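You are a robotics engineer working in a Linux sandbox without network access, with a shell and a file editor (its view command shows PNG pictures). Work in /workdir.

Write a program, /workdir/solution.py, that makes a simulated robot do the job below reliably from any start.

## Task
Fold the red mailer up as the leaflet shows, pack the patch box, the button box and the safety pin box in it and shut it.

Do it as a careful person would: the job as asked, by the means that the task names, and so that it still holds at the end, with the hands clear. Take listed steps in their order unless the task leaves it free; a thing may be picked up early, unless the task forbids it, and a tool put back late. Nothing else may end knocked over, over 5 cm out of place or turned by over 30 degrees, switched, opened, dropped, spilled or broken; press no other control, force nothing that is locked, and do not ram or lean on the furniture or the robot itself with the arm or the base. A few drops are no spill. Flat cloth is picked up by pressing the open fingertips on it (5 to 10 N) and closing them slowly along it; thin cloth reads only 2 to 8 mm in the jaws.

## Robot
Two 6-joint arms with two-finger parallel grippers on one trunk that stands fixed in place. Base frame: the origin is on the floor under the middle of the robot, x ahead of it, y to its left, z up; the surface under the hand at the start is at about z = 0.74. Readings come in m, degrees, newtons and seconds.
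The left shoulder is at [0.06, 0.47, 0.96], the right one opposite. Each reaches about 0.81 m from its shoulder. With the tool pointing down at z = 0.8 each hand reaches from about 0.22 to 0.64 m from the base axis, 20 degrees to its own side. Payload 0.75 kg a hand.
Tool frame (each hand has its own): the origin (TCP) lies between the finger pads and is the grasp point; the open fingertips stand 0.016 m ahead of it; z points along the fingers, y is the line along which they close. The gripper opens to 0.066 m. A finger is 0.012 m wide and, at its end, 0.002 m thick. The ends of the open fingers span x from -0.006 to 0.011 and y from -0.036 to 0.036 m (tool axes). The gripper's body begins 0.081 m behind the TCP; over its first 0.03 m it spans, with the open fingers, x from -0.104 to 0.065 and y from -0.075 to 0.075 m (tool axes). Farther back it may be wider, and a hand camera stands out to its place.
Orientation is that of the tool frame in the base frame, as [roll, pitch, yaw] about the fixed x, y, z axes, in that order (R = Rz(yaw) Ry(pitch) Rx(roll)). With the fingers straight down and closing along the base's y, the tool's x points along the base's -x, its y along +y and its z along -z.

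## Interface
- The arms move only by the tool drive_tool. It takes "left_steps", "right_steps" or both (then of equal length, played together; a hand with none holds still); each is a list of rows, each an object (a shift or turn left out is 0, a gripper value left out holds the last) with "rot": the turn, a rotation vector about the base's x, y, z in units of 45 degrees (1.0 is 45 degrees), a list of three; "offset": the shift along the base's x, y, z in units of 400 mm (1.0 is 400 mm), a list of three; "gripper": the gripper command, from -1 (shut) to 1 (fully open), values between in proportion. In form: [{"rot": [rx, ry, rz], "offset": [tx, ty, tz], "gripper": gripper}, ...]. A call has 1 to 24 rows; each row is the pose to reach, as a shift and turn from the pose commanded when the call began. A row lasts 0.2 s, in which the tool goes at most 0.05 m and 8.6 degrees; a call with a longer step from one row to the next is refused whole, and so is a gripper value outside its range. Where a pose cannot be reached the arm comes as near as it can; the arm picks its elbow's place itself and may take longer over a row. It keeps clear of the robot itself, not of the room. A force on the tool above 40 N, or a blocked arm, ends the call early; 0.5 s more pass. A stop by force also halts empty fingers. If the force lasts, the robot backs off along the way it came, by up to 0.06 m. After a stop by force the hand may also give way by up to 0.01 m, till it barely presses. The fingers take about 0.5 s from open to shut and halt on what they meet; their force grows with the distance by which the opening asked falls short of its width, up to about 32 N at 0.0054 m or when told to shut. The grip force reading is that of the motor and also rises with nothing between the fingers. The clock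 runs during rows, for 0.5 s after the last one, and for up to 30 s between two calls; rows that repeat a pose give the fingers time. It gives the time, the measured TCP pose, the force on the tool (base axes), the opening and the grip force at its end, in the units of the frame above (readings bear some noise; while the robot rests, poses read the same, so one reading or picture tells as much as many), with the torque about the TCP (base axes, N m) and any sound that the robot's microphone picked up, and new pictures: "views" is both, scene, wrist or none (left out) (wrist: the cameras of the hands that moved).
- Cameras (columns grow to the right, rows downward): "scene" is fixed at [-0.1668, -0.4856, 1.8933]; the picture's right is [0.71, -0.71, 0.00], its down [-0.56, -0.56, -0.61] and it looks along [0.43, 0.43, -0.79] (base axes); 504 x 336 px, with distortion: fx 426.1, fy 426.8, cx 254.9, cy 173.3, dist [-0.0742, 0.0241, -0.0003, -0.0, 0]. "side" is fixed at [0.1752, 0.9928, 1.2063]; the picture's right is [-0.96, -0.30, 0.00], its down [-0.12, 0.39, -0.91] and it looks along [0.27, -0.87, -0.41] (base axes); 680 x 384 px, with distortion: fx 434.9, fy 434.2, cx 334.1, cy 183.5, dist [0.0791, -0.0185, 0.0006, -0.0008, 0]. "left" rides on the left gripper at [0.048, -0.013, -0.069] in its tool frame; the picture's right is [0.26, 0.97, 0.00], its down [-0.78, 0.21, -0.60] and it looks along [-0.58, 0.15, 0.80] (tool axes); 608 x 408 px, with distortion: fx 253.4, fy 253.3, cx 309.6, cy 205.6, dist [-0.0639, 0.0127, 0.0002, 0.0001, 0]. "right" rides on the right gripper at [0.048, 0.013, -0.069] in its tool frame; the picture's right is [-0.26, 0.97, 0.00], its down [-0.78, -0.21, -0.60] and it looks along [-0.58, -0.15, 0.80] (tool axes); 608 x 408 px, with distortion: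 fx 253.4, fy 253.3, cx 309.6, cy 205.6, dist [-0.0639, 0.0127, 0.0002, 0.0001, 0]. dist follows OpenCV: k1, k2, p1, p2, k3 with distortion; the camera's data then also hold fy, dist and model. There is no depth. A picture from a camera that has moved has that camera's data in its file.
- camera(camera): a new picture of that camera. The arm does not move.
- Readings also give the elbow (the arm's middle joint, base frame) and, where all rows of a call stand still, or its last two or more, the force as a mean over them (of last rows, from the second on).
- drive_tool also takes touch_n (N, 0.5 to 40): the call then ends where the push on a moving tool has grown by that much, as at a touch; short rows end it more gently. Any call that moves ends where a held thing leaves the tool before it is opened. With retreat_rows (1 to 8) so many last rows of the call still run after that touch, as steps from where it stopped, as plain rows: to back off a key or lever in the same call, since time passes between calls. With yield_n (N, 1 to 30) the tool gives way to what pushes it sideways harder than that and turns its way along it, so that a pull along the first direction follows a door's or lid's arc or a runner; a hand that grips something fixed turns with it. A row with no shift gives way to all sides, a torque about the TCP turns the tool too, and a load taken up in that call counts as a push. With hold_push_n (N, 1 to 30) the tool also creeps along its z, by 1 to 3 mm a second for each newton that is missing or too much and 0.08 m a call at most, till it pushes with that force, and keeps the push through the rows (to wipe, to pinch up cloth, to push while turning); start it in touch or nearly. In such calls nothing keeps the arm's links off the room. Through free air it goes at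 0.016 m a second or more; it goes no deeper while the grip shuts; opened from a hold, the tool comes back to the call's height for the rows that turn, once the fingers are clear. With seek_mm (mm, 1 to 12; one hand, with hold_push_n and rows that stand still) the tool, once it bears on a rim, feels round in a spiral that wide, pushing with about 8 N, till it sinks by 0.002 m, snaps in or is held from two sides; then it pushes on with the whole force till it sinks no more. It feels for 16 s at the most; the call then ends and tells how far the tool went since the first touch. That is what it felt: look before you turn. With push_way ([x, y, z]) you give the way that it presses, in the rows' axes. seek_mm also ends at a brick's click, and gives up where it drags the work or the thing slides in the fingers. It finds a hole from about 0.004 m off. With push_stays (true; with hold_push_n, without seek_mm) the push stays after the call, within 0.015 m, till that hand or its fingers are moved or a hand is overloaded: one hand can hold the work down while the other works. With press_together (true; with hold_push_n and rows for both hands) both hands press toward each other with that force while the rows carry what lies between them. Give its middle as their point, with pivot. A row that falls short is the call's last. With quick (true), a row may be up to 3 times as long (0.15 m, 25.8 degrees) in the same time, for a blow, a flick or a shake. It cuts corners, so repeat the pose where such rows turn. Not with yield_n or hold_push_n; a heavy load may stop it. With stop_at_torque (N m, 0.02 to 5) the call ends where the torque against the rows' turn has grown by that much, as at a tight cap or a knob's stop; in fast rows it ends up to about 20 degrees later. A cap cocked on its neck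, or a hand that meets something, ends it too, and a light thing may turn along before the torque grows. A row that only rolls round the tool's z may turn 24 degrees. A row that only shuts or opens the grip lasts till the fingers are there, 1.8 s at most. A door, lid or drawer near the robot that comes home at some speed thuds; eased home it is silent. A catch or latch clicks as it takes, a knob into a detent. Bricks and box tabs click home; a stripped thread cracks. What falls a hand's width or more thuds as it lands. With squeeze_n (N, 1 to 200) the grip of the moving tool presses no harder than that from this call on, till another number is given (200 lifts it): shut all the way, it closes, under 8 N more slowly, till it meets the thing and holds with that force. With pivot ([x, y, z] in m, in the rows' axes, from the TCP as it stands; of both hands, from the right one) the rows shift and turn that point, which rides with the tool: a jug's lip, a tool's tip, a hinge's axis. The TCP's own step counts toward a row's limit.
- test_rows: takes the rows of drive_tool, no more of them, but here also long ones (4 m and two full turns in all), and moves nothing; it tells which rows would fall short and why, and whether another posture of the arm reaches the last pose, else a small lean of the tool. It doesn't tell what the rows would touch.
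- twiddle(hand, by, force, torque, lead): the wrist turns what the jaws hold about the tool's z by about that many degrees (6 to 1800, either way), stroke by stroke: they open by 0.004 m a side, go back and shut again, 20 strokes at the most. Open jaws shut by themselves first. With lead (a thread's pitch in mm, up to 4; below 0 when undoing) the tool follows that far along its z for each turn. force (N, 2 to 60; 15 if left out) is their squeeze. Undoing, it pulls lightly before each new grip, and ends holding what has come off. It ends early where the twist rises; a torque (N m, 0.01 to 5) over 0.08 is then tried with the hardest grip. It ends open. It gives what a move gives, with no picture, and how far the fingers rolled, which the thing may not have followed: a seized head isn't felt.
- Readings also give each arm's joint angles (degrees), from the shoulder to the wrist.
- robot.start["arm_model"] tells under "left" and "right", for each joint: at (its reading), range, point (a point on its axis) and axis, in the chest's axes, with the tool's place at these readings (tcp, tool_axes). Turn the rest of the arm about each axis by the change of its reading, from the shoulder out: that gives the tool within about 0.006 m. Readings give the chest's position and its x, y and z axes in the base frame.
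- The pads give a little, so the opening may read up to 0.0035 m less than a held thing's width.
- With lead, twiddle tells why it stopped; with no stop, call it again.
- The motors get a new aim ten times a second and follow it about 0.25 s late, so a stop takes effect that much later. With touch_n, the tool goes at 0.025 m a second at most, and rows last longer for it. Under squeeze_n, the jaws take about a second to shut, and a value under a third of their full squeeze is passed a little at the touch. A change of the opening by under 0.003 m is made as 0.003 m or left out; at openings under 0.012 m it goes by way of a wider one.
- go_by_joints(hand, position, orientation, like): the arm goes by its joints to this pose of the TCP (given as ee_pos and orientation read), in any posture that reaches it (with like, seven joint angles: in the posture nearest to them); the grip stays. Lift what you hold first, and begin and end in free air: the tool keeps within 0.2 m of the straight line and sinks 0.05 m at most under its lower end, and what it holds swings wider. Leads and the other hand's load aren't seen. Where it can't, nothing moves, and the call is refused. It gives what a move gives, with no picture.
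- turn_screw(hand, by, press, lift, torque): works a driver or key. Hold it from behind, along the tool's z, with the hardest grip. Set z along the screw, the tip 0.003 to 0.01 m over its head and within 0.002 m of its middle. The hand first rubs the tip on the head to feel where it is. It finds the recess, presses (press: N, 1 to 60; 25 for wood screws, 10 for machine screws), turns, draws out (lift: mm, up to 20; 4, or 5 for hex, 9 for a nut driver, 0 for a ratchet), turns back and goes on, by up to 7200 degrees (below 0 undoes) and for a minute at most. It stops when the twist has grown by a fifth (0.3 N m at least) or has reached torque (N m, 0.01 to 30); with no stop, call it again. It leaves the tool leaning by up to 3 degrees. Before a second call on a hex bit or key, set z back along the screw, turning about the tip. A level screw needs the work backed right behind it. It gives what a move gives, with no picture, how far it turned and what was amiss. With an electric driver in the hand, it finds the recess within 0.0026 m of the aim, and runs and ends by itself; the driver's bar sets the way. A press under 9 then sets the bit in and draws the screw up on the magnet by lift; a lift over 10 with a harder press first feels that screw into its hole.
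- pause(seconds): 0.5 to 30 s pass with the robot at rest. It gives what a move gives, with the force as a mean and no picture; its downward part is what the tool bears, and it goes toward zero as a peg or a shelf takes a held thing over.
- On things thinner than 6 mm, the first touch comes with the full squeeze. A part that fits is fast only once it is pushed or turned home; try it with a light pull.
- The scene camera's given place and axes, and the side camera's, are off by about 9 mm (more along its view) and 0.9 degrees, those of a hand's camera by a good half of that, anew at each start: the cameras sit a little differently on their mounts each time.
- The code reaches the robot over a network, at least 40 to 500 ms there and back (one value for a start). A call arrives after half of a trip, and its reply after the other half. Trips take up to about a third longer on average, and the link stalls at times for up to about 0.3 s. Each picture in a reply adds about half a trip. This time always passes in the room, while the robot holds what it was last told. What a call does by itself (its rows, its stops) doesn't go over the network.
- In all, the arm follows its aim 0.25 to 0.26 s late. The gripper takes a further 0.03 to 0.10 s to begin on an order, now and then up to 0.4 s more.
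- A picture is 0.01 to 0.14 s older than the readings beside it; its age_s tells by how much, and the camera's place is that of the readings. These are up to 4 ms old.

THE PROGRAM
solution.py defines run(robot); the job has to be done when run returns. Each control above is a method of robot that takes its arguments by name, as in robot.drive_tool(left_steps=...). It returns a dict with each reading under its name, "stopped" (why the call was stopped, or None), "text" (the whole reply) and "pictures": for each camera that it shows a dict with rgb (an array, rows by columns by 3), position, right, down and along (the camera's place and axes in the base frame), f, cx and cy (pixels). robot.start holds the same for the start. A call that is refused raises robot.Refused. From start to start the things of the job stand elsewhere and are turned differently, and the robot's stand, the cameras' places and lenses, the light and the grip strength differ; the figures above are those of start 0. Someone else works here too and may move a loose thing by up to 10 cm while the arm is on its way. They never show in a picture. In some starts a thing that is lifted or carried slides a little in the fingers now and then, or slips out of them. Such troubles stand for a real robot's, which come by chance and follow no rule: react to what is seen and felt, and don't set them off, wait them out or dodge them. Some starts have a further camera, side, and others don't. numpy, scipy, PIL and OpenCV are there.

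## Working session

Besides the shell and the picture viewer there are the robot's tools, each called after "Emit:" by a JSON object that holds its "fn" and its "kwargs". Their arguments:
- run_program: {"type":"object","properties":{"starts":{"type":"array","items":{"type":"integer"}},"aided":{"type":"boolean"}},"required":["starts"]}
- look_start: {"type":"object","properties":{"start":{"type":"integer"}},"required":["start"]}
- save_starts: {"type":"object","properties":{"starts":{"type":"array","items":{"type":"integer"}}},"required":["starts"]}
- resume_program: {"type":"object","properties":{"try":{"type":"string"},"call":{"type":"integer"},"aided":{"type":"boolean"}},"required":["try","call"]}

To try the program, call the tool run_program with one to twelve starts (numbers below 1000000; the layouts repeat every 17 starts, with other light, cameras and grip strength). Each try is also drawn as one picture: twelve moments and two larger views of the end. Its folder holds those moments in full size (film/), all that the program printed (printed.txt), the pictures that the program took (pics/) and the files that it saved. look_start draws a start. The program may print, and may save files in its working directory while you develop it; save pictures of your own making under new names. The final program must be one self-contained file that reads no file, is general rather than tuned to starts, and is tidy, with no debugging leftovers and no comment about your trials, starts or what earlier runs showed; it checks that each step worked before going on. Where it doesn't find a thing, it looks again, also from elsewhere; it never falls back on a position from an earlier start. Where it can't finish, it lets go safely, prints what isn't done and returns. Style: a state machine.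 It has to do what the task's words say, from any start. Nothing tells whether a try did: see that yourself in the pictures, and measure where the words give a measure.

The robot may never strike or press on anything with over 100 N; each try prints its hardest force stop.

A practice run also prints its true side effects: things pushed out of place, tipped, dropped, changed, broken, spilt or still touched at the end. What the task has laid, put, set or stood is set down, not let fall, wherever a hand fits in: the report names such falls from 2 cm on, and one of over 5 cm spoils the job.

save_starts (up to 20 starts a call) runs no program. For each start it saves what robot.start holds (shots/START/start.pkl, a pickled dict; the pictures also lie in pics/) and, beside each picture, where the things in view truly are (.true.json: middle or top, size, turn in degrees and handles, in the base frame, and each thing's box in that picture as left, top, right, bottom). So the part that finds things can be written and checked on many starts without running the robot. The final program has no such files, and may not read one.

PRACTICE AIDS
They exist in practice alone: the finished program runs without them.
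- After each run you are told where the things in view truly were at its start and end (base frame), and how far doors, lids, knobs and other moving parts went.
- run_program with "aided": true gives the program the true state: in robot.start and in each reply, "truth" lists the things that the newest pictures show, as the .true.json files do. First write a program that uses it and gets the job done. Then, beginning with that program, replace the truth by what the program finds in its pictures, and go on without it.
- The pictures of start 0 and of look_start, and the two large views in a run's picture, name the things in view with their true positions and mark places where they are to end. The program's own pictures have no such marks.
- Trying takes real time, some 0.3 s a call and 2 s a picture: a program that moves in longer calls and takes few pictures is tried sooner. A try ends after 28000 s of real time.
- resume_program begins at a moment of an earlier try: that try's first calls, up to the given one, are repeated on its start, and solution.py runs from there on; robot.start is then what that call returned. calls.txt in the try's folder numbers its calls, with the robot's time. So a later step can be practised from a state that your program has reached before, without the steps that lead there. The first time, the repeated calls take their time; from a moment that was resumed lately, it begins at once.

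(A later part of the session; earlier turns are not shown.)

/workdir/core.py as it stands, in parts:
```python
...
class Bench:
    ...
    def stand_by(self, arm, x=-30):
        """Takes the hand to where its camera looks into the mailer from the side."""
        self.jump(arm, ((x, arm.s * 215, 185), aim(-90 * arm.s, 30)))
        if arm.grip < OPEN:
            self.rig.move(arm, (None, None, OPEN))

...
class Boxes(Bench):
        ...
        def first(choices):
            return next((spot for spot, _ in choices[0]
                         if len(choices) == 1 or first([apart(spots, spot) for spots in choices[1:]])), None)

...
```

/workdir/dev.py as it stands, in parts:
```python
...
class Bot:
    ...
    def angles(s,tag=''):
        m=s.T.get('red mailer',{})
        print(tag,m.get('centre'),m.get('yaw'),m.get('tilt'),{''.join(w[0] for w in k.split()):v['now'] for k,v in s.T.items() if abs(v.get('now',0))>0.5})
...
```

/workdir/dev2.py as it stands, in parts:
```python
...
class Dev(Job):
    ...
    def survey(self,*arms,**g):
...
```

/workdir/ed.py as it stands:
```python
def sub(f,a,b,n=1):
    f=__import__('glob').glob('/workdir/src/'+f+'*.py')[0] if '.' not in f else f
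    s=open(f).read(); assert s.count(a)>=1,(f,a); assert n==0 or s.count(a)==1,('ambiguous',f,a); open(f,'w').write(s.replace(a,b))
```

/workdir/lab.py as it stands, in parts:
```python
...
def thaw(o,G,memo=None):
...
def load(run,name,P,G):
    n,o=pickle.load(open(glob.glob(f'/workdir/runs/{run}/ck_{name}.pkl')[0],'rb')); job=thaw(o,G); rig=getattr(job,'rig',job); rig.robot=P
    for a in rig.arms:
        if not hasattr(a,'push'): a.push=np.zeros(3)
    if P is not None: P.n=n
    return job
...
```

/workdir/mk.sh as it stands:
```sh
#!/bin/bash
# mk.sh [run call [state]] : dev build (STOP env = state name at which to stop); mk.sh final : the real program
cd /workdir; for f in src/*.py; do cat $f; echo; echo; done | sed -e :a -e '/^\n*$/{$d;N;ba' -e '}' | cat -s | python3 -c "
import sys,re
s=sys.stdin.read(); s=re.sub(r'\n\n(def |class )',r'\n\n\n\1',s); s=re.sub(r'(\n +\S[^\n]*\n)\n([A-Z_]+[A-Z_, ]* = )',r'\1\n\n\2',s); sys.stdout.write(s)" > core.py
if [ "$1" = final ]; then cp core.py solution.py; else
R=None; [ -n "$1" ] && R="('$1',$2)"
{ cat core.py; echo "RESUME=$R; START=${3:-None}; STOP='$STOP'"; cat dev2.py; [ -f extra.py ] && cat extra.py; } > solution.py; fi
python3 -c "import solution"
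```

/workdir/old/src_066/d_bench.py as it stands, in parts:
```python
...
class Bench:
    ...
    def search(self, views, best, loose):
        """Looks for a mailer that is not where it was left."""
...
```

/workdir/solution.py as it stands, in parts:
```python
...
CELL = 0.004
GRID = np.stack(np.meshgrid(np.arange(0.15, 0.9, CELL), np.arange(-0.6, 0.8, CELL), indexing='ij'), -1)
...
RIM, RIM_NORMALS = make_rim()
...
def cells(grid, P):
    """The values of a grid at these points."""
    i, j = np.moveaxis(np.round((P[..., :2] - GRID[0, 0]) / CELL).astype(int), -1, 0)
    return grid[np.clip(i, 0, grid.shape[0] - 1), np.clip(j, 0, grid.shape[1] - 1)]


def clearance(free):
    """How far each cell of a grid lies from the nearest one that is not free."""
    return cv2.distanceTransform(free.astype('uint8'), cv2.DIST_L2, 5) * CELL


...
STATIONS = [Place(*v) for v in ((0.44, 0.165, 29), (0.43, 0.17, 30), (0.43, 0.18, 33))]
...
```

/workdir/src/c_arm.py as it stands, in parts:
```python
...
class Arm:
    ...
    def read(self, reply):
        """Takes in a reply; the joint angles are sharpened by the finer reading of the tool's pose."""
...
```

```bash
cd /workdir && python3 - <<'E'
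from ed import sub
sub('e_',"""        self.stand_by(arm)
        self.survey(arm, **{ear: (89, 74, 104, 55, 30, 0)})""","""        self.stand_by(arm)
        self.angles[wall] = min(self.angles[wall], 78)
        self.survey(arm, **{ear: (89, 74, 104, 55, 30, 0)})""")
sub('e_','''"""Sweeps an ear in with the shut fingers and on beyond square, till it stays in."""''','''"""Sweeps an ear in with the shut fingers and on beyond square, till it stays in; its wall tips out a bit."""''')
E
./mk.sh final; cat bv.py; cat tb5.py; ls runs/073_start69/bx_*saf*; sed -n 5,14p runs/073_start69/out.txt | cut -c1-200; cat sv.py | head -40
```

```text
"bv.py file... : box views with true outline (magenta) and start of the fit (red)"
from sv import *
ims=[]
for f in sys.argv[1:]:
    d=pickle.load(open(f,'rb')); x=d['views'][0]; v=View.__new__(View); v.__dict__.update(x); T=d['T']; b=[c for c in make_cartons() if c.name==d['name']][0]
    im=(255*(x['rgb']/255)**.7).astype('uint8')[...,::-1].copy()
    for c,y,col in ((A(d['centre']),d['yaw'],(0,0,255)),(A(T['centre']),T['yaw'],(255,0,255))):
        P=c+A([[1,1,1],[1,-1,1],[-1,-1,1],[-1,1,1]])*b.size/2@rz(y).T; cv2.polylines(im,[v.project(P).round().astype('int32')],True,col,1)
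    ims.append(im)
cv2.imwrite('v/a.png',np.hstack(ims))
"tb5.py runs: Carton.find on all saved views; colours of the paint"
from sv import *
import glob,multiprocessing as mp,core
cv2.setNumThreads(1)
def one(f):
    d=pickle.load(open(f,'rb')); T=d['T']
    if d['held'] or not T or T['centre'][2]>.753: return None
    V=[]
    for x in d['views']:
        v=View.__new__(View); v.__dict__.update(x); v.rgb=v.rgb.astype('float32'); V.append(v)
    b=[c for c in core.make_cartons() if c.name==d['name']][0]; b.on_card=T['centre'][2]>.7495
    ok=b.find(V,CARD*b.on_card); e=np.linalg.norm((b.centre-T['centre'])[:2])*1e3 if ok else -1
    t=b.moved(A(T['centre'])+EZ*.008,T['yaw']); c=V[0].sample(V[0].project(t.footprint((-.003,-.003))[None]))[0]; m=b.paint(c)
    return f,len(V),b.on_card,e,m.mean(),np.median(c[m].max(1)) if m.any() else 0,d['ok']
if __name__=='__main__':
    F=sorted(sum((glob.glob('runs/%s_*/bx_*.pkl'%r) for r in sys.argv[1:]),[]))
    with mp.Pool(2) as P: R=[r for r in P.map(one,F) if r]
    print(len(R),'missed',sum(r[3]<0 for r in R),'wrong',sum(r[3]>12 for r in R))
    for r in R:
        if r[3]>12 or r[3]<0 and (r[1]>1 or not r[2]): print(r[0][5:],r[1],r[2],'%.0f %.2f %.0f'%r[3:6],r[6])
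    for k in ('pat','but','saf'): print(k,np.percentile([r[5] for r in R if k in r[0][-8:] and r[4]>.2],[0,2,10,50]).round())
runs/073_start69/bx_0059_saf.pkl
runs/073_start69/bx_0111_saf.pkl
runs/073_start69/bx_0123_saf.pkl
runs/073_start69/bx_0127_saf.pkl
runs/073_start69/bx_0140_saf.pkl
runs/073_start69/bx_0151_saf.pkl
runs/073_start69/bx_0719_saf.pkl
runs/073_start69/bx_0725_saf.pkl
runs/073_start69/bx_0729_saf.pkl
runs/073_start69/bx_0735_saf.pkl
runs/073_start69/bx_0739_saf.pkl
runs/073_start69/bx_0754_saf.pkl
runs/073_start69/bx_0769_saf.pkl
runs/073_start69/bx_0776_saf.pkl
[59] t=73 #2 set the button box aside
   [70] width 45.1
   [74] width 45.1
    pat (0.393 -0.043 72) err [ 7. -4.  1. -1.]; but (0.510 -0.274 0) err [ 8. -4. -2.  0.]; saf (0.502 0.024 -81) err [ 8. -4. -2. -0.]
[83] t=120 #3 set the patch box aside
   [94] width 50.7
   [98] width 50.7
    pat (0.540 -0.204 -1) err [ 7. -4. -1. -1.]; but (0.510 -0.274 0) err [ 8. -4. -2.  0.]; saf (0.502 0.024 -81) err [ 8. -4. -2. -0.]
[107] t=160 #4 set the safety pin box aside
   [123] no fit safety pin box
"sv.py run n... : redo surveys, overlay (fit cyan/yellow) into v/a.png"
import sys,pickle,lab,solution
from solution import *
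def load(f):
    d=pickle.load(open(f,'rb')); V=[]
    for x in d['views']:
        v=View.__new__(View); v.__dict__.update(x); v.rgb=v.rgb.astype('float32'); V.append(v)
    d['V']=V; d['pl']=Place(d['place']['x'],d['place']['y'],d['place']['yaw']); return d
def draw(v,place,ang,sc=2):
    im=cv2.resize((255*(v.rgb/255)**.7).astype('uint8')[...,::-1],None,fx=sc,fy=sc,interpolation=cv2.INTER_CUBIC); M=Mailer(); Rs,ts=M.frames([place.x,place.y,place.yaw]+[ang.get(k,0) for k in M.names[1:]])
    for (rate,part,P,al,ac),col in zip(M.edges(v,Rs,ts),((255,255,0),(0,255,255))):
        for u in v.project(P): cv2.circle(im,tuple(((u+.5)*sc-.5).round().astype(int)),1,col,-1)
    return im
def redo(d):
    B=Bench.__new__(Bench); B.place=d['pl']; B.angles=dict(d['angles']); B.scene=None
    class R: look=staticmethod(lambda *e:d['V'])
    B.rig=R; return B,B.survey(*[None]*(len(d['V'])-1),**d['guess'])
if __name__=='__main__':
    rows=[]
    for n in sys.argv[2:]:
        d=load(lab.rd(sys.argv[1])+'/sv_%04d.pkl'%int(n)); B,b=redo(d); print(n,b['hits'],b['sought'],{k:(round(a),round(d['true'].get(k,999)),b['share'][k]) for k,a in b['angles'].items() if abs(a)>3})
        ims=[draw(v,b['place'],b['angles'],1.5) for v in d['V']]; H=max(i.shape[0] for i in ims); rows.append(np.hstack([np.pad(i,((0,H-i.shape[0]),(0,0),(0,0))) for i in ims]))
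    W=max(r.shape[1] for r in rows); cv2.imwrite('v/a.png',np.vstack([np.pad(r,((0,0),(0,W-r.shape[1]),(0,0))) for r in rows]))
```

```bash
cd /workdir && sed -n 14,22p runs/073_start69/out.txt | cut -c1-200; export OMP_NUM_THREADS=1; d=runs/073_start69; python3 bv.py $d/bx_0151_saf.pkl $d/bx_0719_saf.pkl; cp v/a.png v/a1.png; python3 bv.py $d/bx_0725_saf.pkl $d/bx_0739_saf.pkl; python3 -c "
import cv2,numpy as np; cv2.imwrite('v/a.png',np.vstack([cv2.imread('v/a1.png'),cv2.imread('v/a.png')]))"; for r in 069 070 073; do grep -c "no fit" runs/${r}_*/out.txt | tr '\n' ' ' | sed 's/runs.//g;s/.out.txt//g'; done
```

```text
   [123] no fit safety pin box
   [136] width 39.2
   [140] width 39.2
    pat (0.540 -0.204 -1) err [ 7. -4. -1. -1.]; but (0.510 -0.274 0) err [ 8. -4. -2.  0.]; saf (0.590 -0.299 1) err [ 7. -4. -1.  1.]
[151] t=227 #5 slide the blank
   [156] survey (0.370 0.355 11) err 7.9 -5.3 -0.1 h567/691 v0.8 
   [168] survey (0.398 0.290 20) err 5.8 -6.8 -0.3 h501/621 v0.9 
   [173] survey (0.398 0.290 20) err 6.5 -7.1 -0.2 h567/686 v0.8 
   [185] survey (0.421 0.218 24) err 5.1 -7.0 -0.2 h526/655 v0.9 
069_start10:0 069_start12:0 069_start14:0 069_start15:1 069_start16:1 069_start18:2 069_start3:0 069_start30:0 069_start4:1 069_start6:2 069_start7:0 069_start8:0 070_start12:0 070_start15:0 070_start37:0 070_start39:1 070_start40:1 070_start41:0 070_start43:1 070_start44:0 070_start45:0 070_start48:0 070_start51:0 070_start53:0 073_start69:10 073_start86:1 
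```

View /workdir/v/a.png

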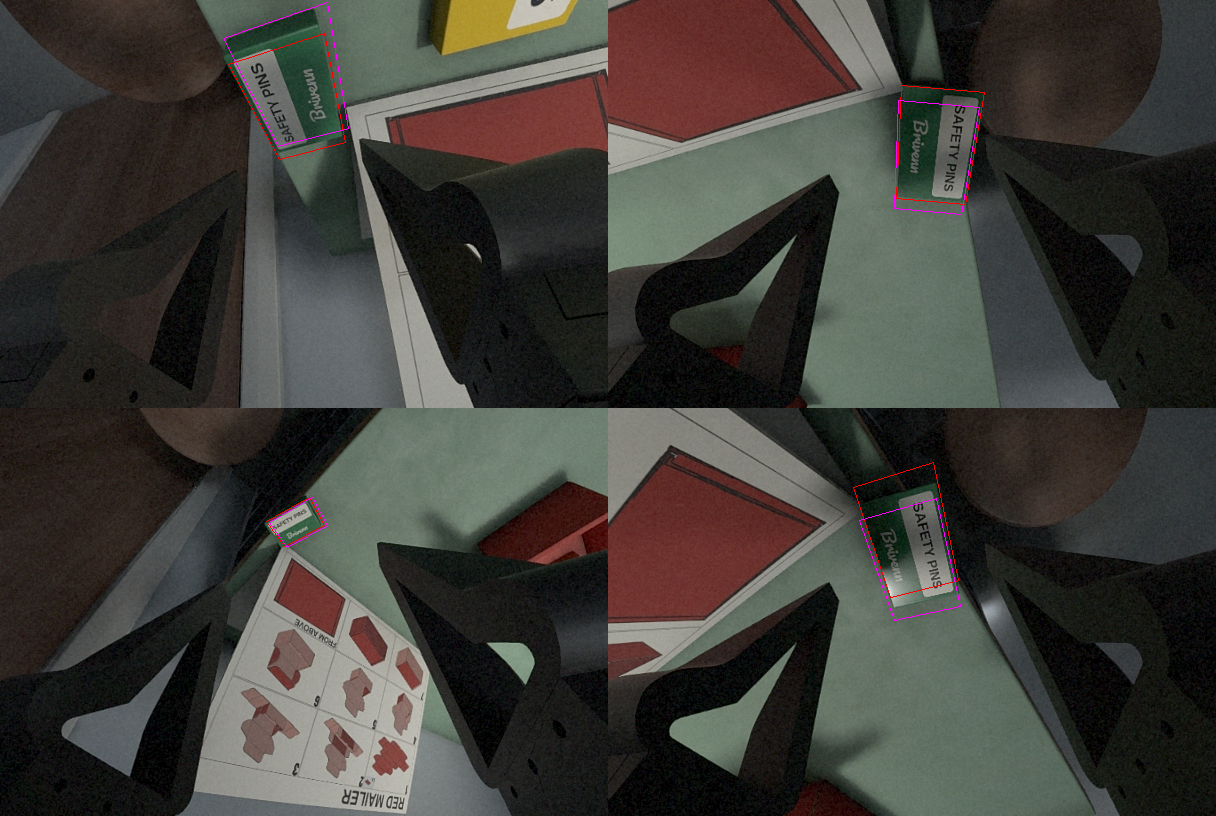

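```bash
cd /workdir && python3 - <<'E'
import pickle
L=pickle.load(open('runs/073_start69/log.pkl','rb')); last={}
for e in L:
    for t in e['r'].get('truth') or []:
        if t['name'] in('safety pin box','mailer leaflet'):
            v=(tuple(round(x,3) for x in t['centre']),t['yaw'])
            if e['n']>140 and last.get(t['name'],(0,0))[0]!=v: print(e['n'],e['name'],t['name'],v,'last seen',last.get(t['name'],(0,0))[1],e['r'].get('right_ee_pos'))
            last[t['name']]=(v,e['n'])
E
grep -n "^\[" runs/073_start69/out.txt | sed -n 6,24p | tr '\n' ';'; for r in 069 070 073; do for d in runs/${r}_*; do echo "$d $(grep -B1 '#5 slide' $d/out.txt | head -1 | sed 's/ err[^;]*//g')"; done; done
```

```text
141 drive_tool safety pin box ((0.582, -0.295, 0.777), -180.0) last seen 140 [0.5834, -0.2976, 0.7901]
142 drive_tool safety pin box ((0.58, -0.295, 0.764), -180.0) last seen 141 [0.5821, -0.2984, 0.777]
143 drive_tool safety pin box ((0.583, -0.294, 0.765), 180.0) last seen 142 [0.5852, -0.2973, 0.7782]
144 drive_tool safety pin box ((0.581, -0.292, 0.766), -180.0) last seen 143 [0.5828, -0.2945, 0.7784]
145 drive_tool safety pin box ((0.582, -0.292, 0.766), -179.0) last seen 144 [0.584, -0.2951, 0.7787]
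146 drive_tool safety pin box ((0.583, -0.294, 0.767), -179.0) last seen 145 [0.585, -0.2967, 0.7796]
147 drive_tool safety pin box ((0.583, -0.295, 0.748), -180.0) last seen 146 [0.5846, -0.2977, 0.7616]
199 drive_tool mailer leaflet ((0.705, -0.063, 0.873), -92.0) last seen 190 [0.5897, -0.296, 0.8217]
212 drive_tool safety pin box ((0.581, -0.304, 0.748), 169.0) last seen 211 [0.5898, -0.296, 0.8222]
212 drive_tool mailer leaflet ((0.709, -0.081, 0.873), -91.0) last seen 211 [0.5898, -0.296, 0.8222]
290 drive_tool safety pin box ((0.58, -0.309, 0.748), 162.0) last seen 289 [0.5347, -0.0245, 0.759]
295 drive_tool mailer leaflet ((0.709, -0.089, 0.873), -90.0) last seen 289 [0.5355, -0.0257, 0.7589]
332 drive_tool mailer leaflet ((0.71, -0.089, 0.873), -91.0) last seen 331 [0.5377, -0.0257, 0.8221]
747 drive_tool safety pin box ((0.578, -0.313, 0.748), 161.0) last seen 746 [0.5724, -0.3129, 0.7592]
748 drive_tool safety pin box ((0.579, -0.312, 0.778), 161.0) last seen 747 [0.5734, -0.3119, 0.7885]
749 drive_tool safety pin box ((0.578, -0.241, 0.781), -180.0) last seen 748 [0.5723, -0.244, 0.7921]
750 drive_tool safety pin box ((0.364, -0.233, 0.778), -180.0) last seen 749 [0.3588, -0.2384, 0.7894]
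751 drive_tool safety pin box ((0.363, -0.144, 0.844), -179.0) last seen 750 [0.359, -0.1494, 0.8559]
752 drive_tool safety pin box ((0.367, 0.003, 0.845), -180.0) last seen 751 [0.3644, -0.0027, 0.8572]
753 pause safety pin box ((0.367, 0.004, 0.845), -180.0) last seen 752 [0.3641, -0.0023, 0.8572]
755 drive_tool safety pin box ((0.371, 0.003, 0.845), -180.0) last seen 754 [0.3683, -0.0028, 0.8575]
756 drive_tool safety pin box ((0.372, 0.003, 0.772), -180.0) last seen 755 [0.3691, -0.0026, 0.7836]
757 drive_tool safety pin box ((0.371, 0.002, 0.767), -180.0) last seen 756 [0.3682, -0.0033, 0.7798]
758 drive_tool safety pin box ((0.372, 0.003, 0.767), -180.0) last seen 757 [0.3685, -0.003, 0.7794]
759 drive_tool safety pin box ((0.371, 0.004, 0.77), -179.0) last seen 758 [0.3683, -0.0015, 0.782]
760 drive_tool safety pin box ((0.371, 0.004, 0.752), -179.0) last seen 759 [0.3677, -0.0018, 0.7644]
761 drive_tool safety pin box ((0.371, 0.004, 0.751), -179.0) last seen 760 [0.3682, -0.0012, 0.7639]
762 drive_tool safety pin box ((0.371, 0.003, 0.751), -179.0) last seen 761 [0.3666, -0.001, 0.8565]
783 drive_tool safety pin box ((0.374, 0.004, 0.751), -179.0) last seen 782 [0.3436, -0.2601, 0.8749]
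808 drive_tool safety pin box ((0.375, 0.004, 0.751), -179.0) last seen 807 [0.3391, -0.2138, 0.9389]
817 pause safety pin box ((0.374, 0.004, 0.751), -179.0) last seen 816 [0.3138, -0.0358, 0.8109]
820 go_by_joints safety pin box ((0.374, 0.003, 0.751), -179.0) last seen 819 [0.3136, -0.0359, 0.8109]
822 drive_tool safety pin box ((0.374, 0.003, 0.752), -179.0) last seen 821 [0.3132, -0.0362, 0.8109]
823 pause safety pin box ((0.374, 0.002, 0.752), -179.0) last seen 822 [0.3132, -0.0363, 0.8109]
824 drive_tool safety pin box ((0.374, 0.002, 0.751), -179.0) last seen 823 [0.3132, -0.0364, 0.8109]
845 drive_tool safety pin box ((0.37, 0.002, 0.751), -178.0) last seen 844 [0.3573, -0.1069, 0.8193]
850 drive_tool safety pin box ((0.37, 0.004, 0.751), -179.0) last seen 849 [0.3608, -0.1485, 0.8594]
18:[151] t=227 #5 slide the blank;27:[219] t=340 #6 measure the blank;29:[263] t=394 #7 lift the wing;33:[283] t=439 #8 fold the back wall;36:[299] t=496 #9 lift the front edge;40:[316] t=529 #10 fold the front wall;43:[331] t=572 #11 shift the tray;46:[343] t=597 #12 fold the left front ear;48:[359] t=633 #13 fold the left back ear;50:[369] t=661 #14 fold the right front ear;52:[385] t=700 #15 fold the right back ear;54:[395] t=725 #16 lean the lid back;57:[406] t=748 #17 right the front wall;59:[415] t=764 #18 raise the right wall;64:[445] t=824 #19 roll the right wall;71:[474] t=881 #20 lock the right wall;73:[488] t=902 #21 raise the left wall;78:[517] t=959 #22 roll the left wall;82:[534] t=994 #23 lock the left wall;runs/069_start10     pat (0.500 -0.347 -1); but (0.507 -0.275 -0); saf (0.539 -0.211 -0)
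runs/069_start12     pat (0.539 -0.204 -0); but (0.506 -0.272 0); saf (0.499 -0.337 0)
runs/069_start14     pat (0.538 -0.204 -0); but (0.508 -0.274 -0); saf (0.583 -0.276 90)
runs/069_start15     pat (0.498 -0.346 0); but (0.508 -0.274 0); saf (0.540 -0.211 1)
runs/069_start16     pat (0.538 -0.203 -0); but (0.508 -0.273 0); saf (0.589 -0.272 0)
runs/069_start18     pat (0.539 -0.202 -0); but (0.508 -0.273 0); saf (0.282 -0.271 -90)
runs/069_start3     pat (0.539 -0.202 0); but (0.509 -0.274 0); saf (0.592 -0.272 0)
runs/069_start30     pat (0.538 -0.203 -0); but (0.510 -0.275 0); saf (0.579 -0.274 90)
runs/069_start4     pat (0.537 -0.197 -0); but (0.509 -0.267 -0); saf (0.590 -0.274 0)
runs/069_start6     pat (0.539 -0.203 -0); but (0.508 -0.274 0); saf (0.508 -0.337 -1)
runs/069_start7     pat (0.539 -0.202 -0); but (0.508 -0.274 -0); saf (0.583 -0.274 90)
runs/069_start8     pat (0.539 -0.202 -0); but (0.515 -0.273 -0); saf (0.441 -0.331 -0)
runs/070_start12     pat (0.538 -0.202 -1); but (0.509 -0.275 0); saf (0.498 -0.337 0)
runs/070_start15     pat (0.499 -0.346 -0); but (0.508 -0.275 -0); saf (0.538 -0.211 0)
runs/070_start37     pat (0.540 -0.204 -0); but (0.509 -0.275 -0); saf (0.595 -0.273 -0)
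runs/070_start39     pat (0.538 -0.203 -0); but (0.508 -0.274 1); saf (0.499 -0.340 0)
runs/070_start40     pat (0.540 -0.203 -0); but (0.508 -0.274 -0); saf (0.508 -0.339 0)
runs/070_start41 
runs/070_start43     pat (0.538 -0.203 -0); but (0.509 -0.273 -0); saf (0.520 -0.338 1)
runs/070_start44     pat (0.497 -0.346 -1); but (0.507 -0.275 -1); saf (0.540 -0.210 0)
runs/070_start45     pat (0.540 -0.204 -0); but (0.509 -0.275 0); saf (0.580 -0.273 -90)
runs/070_start48     pat (0.538 -0.204 -0); but (0.508 -0.273 -0); saf (0.582 -0.278 89)
runs/070_start51     pat (0.543 -0.204 0); but (0.509 -0.273 0); saf (0.509 -0.336 0)
runs/070_start53     pat (0.537 -0.202 0); but (0.510 -0.276 -0); saf (0.509 -0.339 0)
runs/073_start69     pat (0.540 -0.204 -1); but (0.510 -0.274 0); saf (0.590 -0.299 1)
runs/073_start86     pat (0.541 -0.205 -1); but (0.508 -0.274 -0); saf (0.281 -0.272 89)
```

```bash
cd /workdir && cat jp.py; python3 - <<'E'
import pickle,glob,re,numpy as np
for d in sorted(glob.glob('runs/069_*')+glob.glob('runs/07[03]_*'),key=lambda d:int(d.split('start')[1])%17):
    L=pickle.load(open(d+'/log.pkl','rb')); first={}; ev={}
    st=[(int(a),int(b)) for a,b in re.findall(r'^\[(\d+)\] t=\d+ #(\d+)',open(d+'/out.txt').read(),re.M)]
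    for e in L:
        for t in e['r'].get('truth') or []:
            n=t['name']
            if n.startswith('red mailer') or n.endswith('box'): continue
            c=np.array(t['centre']); f=first.setdefault(n,[c,t.get('yaw'),0])
            m=np.linalg.norm(c-f[0])*1e3
            if m>f[2]+2.5: f[2]=m; ev.setdefault(n,[]).append('%d(#%d):%.0f'%(e['n'],[b for a,b in st if a<e['n']][-1],m))
    s=re.search(r'sights .*\((\S+ \S+ \S+)\) err[^\n]*\n\[\d+\] t=\d+ #7',open(d+'/out.txt').read())
    print(d[5:],'L%d'%(int(d.split('start')[1])%17),first['mailer leaflet'][:2],s and s.group(1),ev)
E
```

```text
"jp.py runs: jumps of things while both hands are far"
import sys,pickle,glob,numpy as np
for d in sorted(sum((glob.glob('runs/%s_*'%r) for r in sys.argv[1:]),[])):
    try: L=pickle.load(open(d+'/log.pkl','rb'))
    except Exception: continue
    last={}; near={}
    for e in L:
        r=e['r']
        for k,(c,n) in last.items():
            for h in ('left','right'):
                if h+'_ee_pos' in r: p=np.array(r[h+'_ee_pos']); near[k]=min(near[k],p[2])
        for t in r.get('truth') or []:
            if t['name'] in ('red mailer','patch box','button box','safety pin box'):
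                c=np.array(t['centre']); k=t['name']
                if k in last and np.linalg.norm(c-last[k][0])>.012 and near[k]>.775 and c[2]<.752 and last[k][0][2]<.752: print(d,k,last[k][1],e['n'],r.get('time_s'),((c-last[k][0])*1e3).round(),round(near[k],3))
                last[k]=c,e['n']; near[k]=min([r[h+'_ee_pos'][2] for h in('left','right') if h+'_ee_pos' in r]+[9])
070_start51 L0 [array([ 0.721, -0.129,  0.873]), -97.0] 0.439 0.160 30 {}
069_start18 L1 [array([ 0.705, -0.062,  0.873]), -92.0] 0.416 0.184 32 {}
073_start86 L1 [array([ 0.705, -0.062,  0.873]), -92.0] 0.419 0.177 33 {'mailer leaflet': ['271(#8):3']}
073_start69 L1 [array([ 0.705, -0.062,  0.873]), -92.0] 0.441 0.164 32 {'mailer leaflet': ['212(#5):19', '295(#8):27']}
070_start53 L2 [array([ 0.75 , -0.164,  0.873]), -90.0] 0.436 0.169 30 {}
069_start3 L3 [array([ 0.737, -0.063,  0.873]), -86.0] 0.437 0.178 36 {}
070_start37 L3 [array([ 0.737, -0.063,  0.873]), -86.0] 0.433 0.183 33 {}
069_start4 L4 [array([ 0.782, -0.028,  0.873]), -92.0] 0.434 0.168 30 {}
070_start39 L5 [array([ 0.715, -0.112,  0.873]), -92.0] 0.440 0.169 29 {}
069_start6 L6 [array([ 0.784, -0.165,  0.873]), -94.0] 0.436 0.170 29 {}
070_start40 L6 [array([ 0.784, -0.165,  0.873]), -94.0] 0.433 0.163 30 {}
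069_start7 L7 [array([ 0.769, -0.131,  0.873]), -87.0] 0.444 0.172 29 {}
070_start41 L7 [array([ 0.769, -0.131,  0.873]), -87.0] None {}
069_start8 L8 [array([ 0.715, -0.118,  0.873]), -94.0] 0.445 0.165 30 {}
070_start43 L9 [array([ 0.704, -0.123,  0.873]), -91.0] 0.433 0.165 33 {}
069_start10 L10 [array([ 0.736, -0.171,  0.873]), -97.0] 0.440 0.160 31 {}
070_start44 L10 [array([ 0.736, -0.171,  0.873]), -97.0] 0.438 0.168 30 {}
070_start45 L11 [array([ 0.734, -0.14 ,  0.873]), -93.0] 0.443 0.162 30 {}
069_start12 L12 [array([ 0.725, -0.138,  0.873]), -87.0] 0.439 0.156 29 {}
070_start12 L12 [array([ 0.725, -0.138,  0.873]), -87.0] 0.440 0.170 29 {}
069_start30 L13 [array([ 0.768, -0.129,  0.873]), -98.0] 0.440 0.163 27 {}
069_start14 L14 [array([ 0.747, -0.082,  0.873]), -86.0] 0.427 0.184 33 {}
070_start48 L14 [array([ 0.747, -0.082,  0.873]), -86.0] 0.427 0.186 33 {}
069_start15 L15 [array([ 0.729, -0.159,  0.873]), -90.0] 0.441 0.173 30 {}
070_start15 L15 [array([ 0.729, -0.159,  0.873]), -90.0] 0.439 0.173 30 {}
069_start16 L16 [array([ 0.744, -0.127,  0.873]), -85.0] 0.437 0.167 28 {}
```

```bash
cd /workdir && ./mk.sh && cat > st.py <<'E'
import glob,lab,solution,sys
from solution import *
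G=vars(solution); ims=[]
for d in sorted(glob.glob('runs/069_*')+glob.glob('runs/07[03]_*'),key=lambda d:int(d.split('start')[1])%17):
    f=sorted(glob.glob(d+'/ck_*.pkl'))[2]; i,o=pickle.load(open(f,'rb')); J=lab.thaw(o,G)
    room=clearance(J.free); out=[]
    for pl in STATIONS:
        P=RIM@pl.R.T+pl.t; c=cells(room,P[P[:,0]>.45]); out.append('%4.0f/%3.0f'%(c.min()*1e3,np.maximum(.02-c,0).sum()*1e3))
    print(d[5:],'L%d'%(int(d.split('start')[1])%17),out,J.station and (J.station.y,J.station.yaw),round(J.left.far,3))
    if d[5:] in sys.argv[1:]:
        im=np.dstack([J.free*200]*3).astype('uint8'); im=cv2.resize(im,None,fx=2,fy=2,interpolation=0)
        for pl,col in zip(STATIONS,((0,0,255),(0,255,0),(255,0,0))):
            for p in RIM@pl.R.T+pl.t: i,j=(p[:2]-GRID[0,0])/CELL*2; cv2.circle(im,(int(j+1),int(i+1)),1,col,-1)
        ims.append(im[::-1,::-1])
cv2.imwrite('v/a.png',np.vstack([np.hstack(ims[:2]),np.hstack(ims[2:4])]))
E
OMP_NUM_THREADS=1 python3 st.py 073_start69 073_start86 069_start18 070_start37; cp old/final_071.py solution.py
```

```text
070_start51 L0 ['  40/  0', '  48/  0', '  44/  0'] (0.165, 29) 0.61
069_start18 L1 ['   0/232', '   4/116', '  20/  0'] (0.18, 33) 0.61
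073_start86 L1 ['   0/410', '   0/312', '   4/125'] (0.18, 33) 0.61
073_start69 L1 ['   0/402', '   0/304', '   0/116'] (0.165, 29) 0.612
070_start53 L2 ['  60/  0', '  68/  0', '  60/  0'] (0.165, 29) 0.66
069_start3 L3 ['   0/348', '   0/266', '  12/ 26'] (0.18, 33) 0.628
070_start37 L3 ['   0/308', '   0/247', '   8/ 50'] (0.18, 33) 0.628
069_start4 L4 ['   0/309', '   4/149', '   4/103'] (0.17, 30) 0.67
070_start39 L5 ['  20/  0', '  32/  0', '  24/  0'] (0.165, 29) 0.612
069_start6 L6 ['  86/  0', '  99/  0', ' 104/  0'] (0.165, 29) 0.67
070_start40 L6 ['  83/  0', '  97/  0', ' 108/  0'] (0.165, 29) 0.67
069_start7 L7 ['  70/  0', '  76/  0', '  68/  0'] (0.165, 29) 0.668
070_start41 L7 ['  72/  0', '  80/  0', '  69/  0'] (0.165, 29) 0.668
069_start8 L8 ['  24/  0', '  32/  0', '  25/  0'] (0.165, 29) 0.61
070_start43 L9 ['   9/ 71', '  20/  0', '  12/ 32'] (0.17, 30) 0.61
069_start10 L10 ['  63/  0', '  72/  0', '  66/  0'] (0.165, 29) 0.628
070_start44 L10 ['  62/  0', '  70/  0', '  65/  0'] (0.165, 29) 0.628
070_start45 L11 ['  44/  0', '  52/  0', '  44/  0'] (0.165, 29) 0.632
069_start12 L12 ['  24/  0', '  32/  0', '  24/  0'] (0.165, 29) 0.624
070_start12 L12 ['  24/  0', '  32/  0', '  24/  0'] (0.165, 29) 0.62
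069_start30 L13 ['  46/  0', '  61/  0', '  78/  0'] (0.165, 29) 0.656
069_start14 L14 ['   8/102', '  16/ 18', '  36/  0'] (0.18, 33) 0.64
070_start48 L14 ['   8/ 70', '  18/  2', '  38/  0'] (0.18, 33) 0.64
069_start15 L15 ['  36/  0', '  44/  0', '  36/  0'] (0.165, 29) 0.632
070_start15 L15 ['  36/  0', '  44/  0', '  36/  0'] (0.165, 29) 0.636
069_start16 L16 ['  28/  0', '  40/  0', '  32/  0'] (0.165, 29) 0.628
```

View /workdir/v/a.png

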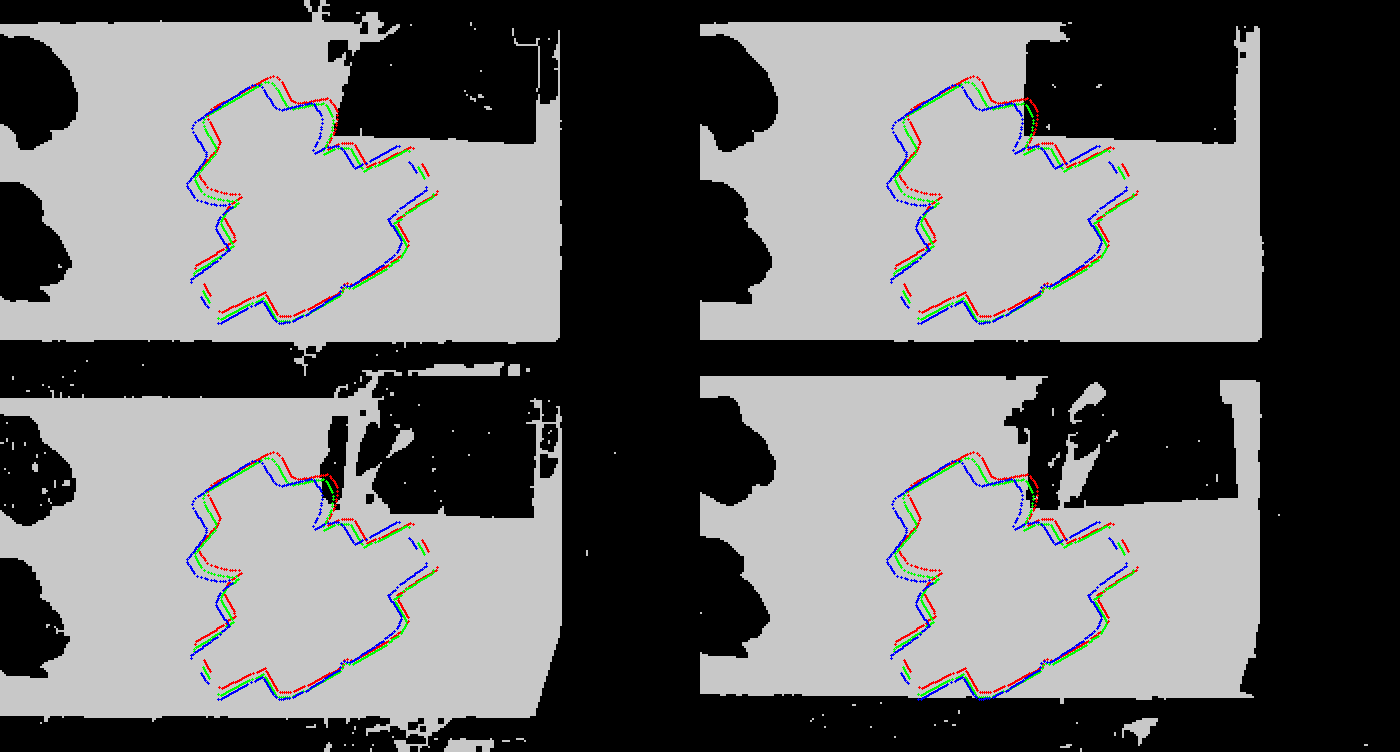

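```bash
cd /workdir && ls && grep -n "def choose_station" -A32 src/f_boxes.py && cat mk.sh && cat ed.py
```

```text
__pycache__
b.sh
bias.py
bl.py
body.py
body_keep.py
bv.py
cal.py
chk.py
core.py
cq.py
cs.py
dev.py
dev2.py
dg.py
dry.py
dry.sh
dry1.py
dryf.py
ds.py
ed.py
endv.py
exp_cal.py
exp_job.py
ff.py
gf.py
jm.py
jp.py
keep_front.py
kin.py
lab.py
lg.py
lib0.py
mk.sh
mock.py
mont.py
o.sh
old
pics
pin.py
probe.py
rep.sh
runs
sa.py
sb.py
sheet.py
shots
solution.py
src
st.py
start0
sv.py
sw.py
t1.py
t10.py
t11.py
t12.py
t13.py
t14.py
t15.py
t16.py
t2.py
t3.py
t4.py
t5.py
t6.py
t7.py
t8.py
t9.py
tb.py
tb2.py
tb3.py
tb4.py
tb5.py
tf.py
tq.py
up.py
v
vis.py
55:    def choose_station(self):
56-        """Where the front and back walls are folded: the first place at which the blank's far half has room."""
57-        room = clearance(self.free)
58-
59-        def margin(place):
60-            P = RIM @ place.R.T + place.t
61-            return min(cells(room, P[P[:, 0] > 0.45]).min(), 0.018)
62-
63-        return max(STATIONS, key=margin)
64-
65-    def packing_grasp(self, box, gap=0.0, angles=None, place=None):
66-        """Axes with which the hand can take a box and carry it into the mailer, or None."""
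67-        place = place or self.place
68-        goal = place.at(0, 0, 100), place.R @ PACKING
69-        for azimuth in sorted((wrap(box.yaw), wrap(box.yaw + 180)), key=lambda a: abs(a + 40)):
70-            R = aim(azimuth, 10, 180)
71-            poses = [(box.centre + EZ * up, R) for up in (-0.003, 0.04)]
72-            if abs(azimuth) < 165 and self.right.reaches(poses + [goal]) and self.clear(poses, gap, angles, place):
73-                return R
74-        return None
75-
76-    def spots(self, box):
77-        """The box in all places that keep out of the folding's way and from which it can be packed, the best first."""
78-        X, Y, _ = np.moveaxis(MIDDLE.local(CELLS), -1, 0)
79-        taken = ~self.free | ((abs(X) < 72) & (Y > -300)) | under_mailer(self.station.local(CELLS) / 1000, margin=0.015)
80-        room, found = clearance(~taken), []
81-        for x, y, yaw in itertools.product(np.arange(0.24, 0.61, 0.01), np.arange(-0.37, -0.15, 0.008), (0, -90)):
82-            spot = box.moved(A([x, y, TABLE + box.size[2] / 2]), yaw)
83-            spare = cells(room, spot.footprint()).min()
84-            if spare > 0.007 and self.packing_grasp(spot, 0.015, TRAY, MIDDLE) is not None:
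85-                found.append((math.hypot(*(spot.centre - ASIDE)[:2]) - 3 * min(spare, 0.02), spot))
86-        return [spot for _, spot in sorted(found, key=lambda pair: pair[0])]
87-
#!/bin/bash
# mk.sh [run call [state]] : dev build (STOP env = state name at which to stop); mk.sh final : the real program
cd /workdir; for f in src/*.py; do cat $f; echo; echo; done | sed -e :a -e '/^\n*$/{$d;N;ba' -e '}' | cat -s | python3 -c "
import sys,re
s=sys.stdin.read(); s=re.sub(r'\n\n(def |class )',r'\n\n\n\1',s); s=re.sub(r'(\n +\S[^\n]*\n)\n([A-Z_]+[A-Z_, ]* = )',r'\1\n\n\2',s); sys.stdout.write(s)" > core.py
if [ "$1" = final ]; then cp core.py solution.py; else
R=None; [ -n "$1" ] && R="('$1',$2)"
{ cat core.py; echo "RESUME=$R; START=${3:-None}; STOP='$STOP'"; cat dev2.py; [ -f extra.py ] && cat extra.py; } > solution.py; fi
python3 -c "import solution"
def sub(f,a,b,n=1):
    f=__import__('glob').glob('/workdir/src/'+f+'*.py')[0] if '.' not in f else f
    s=open(f).read(); assert s.count(a)>=1,(f,a); assert n==0 or s.count(a)==1,('ambiguous',f,a); open(f,'w').write(s.replace(a,b))
```

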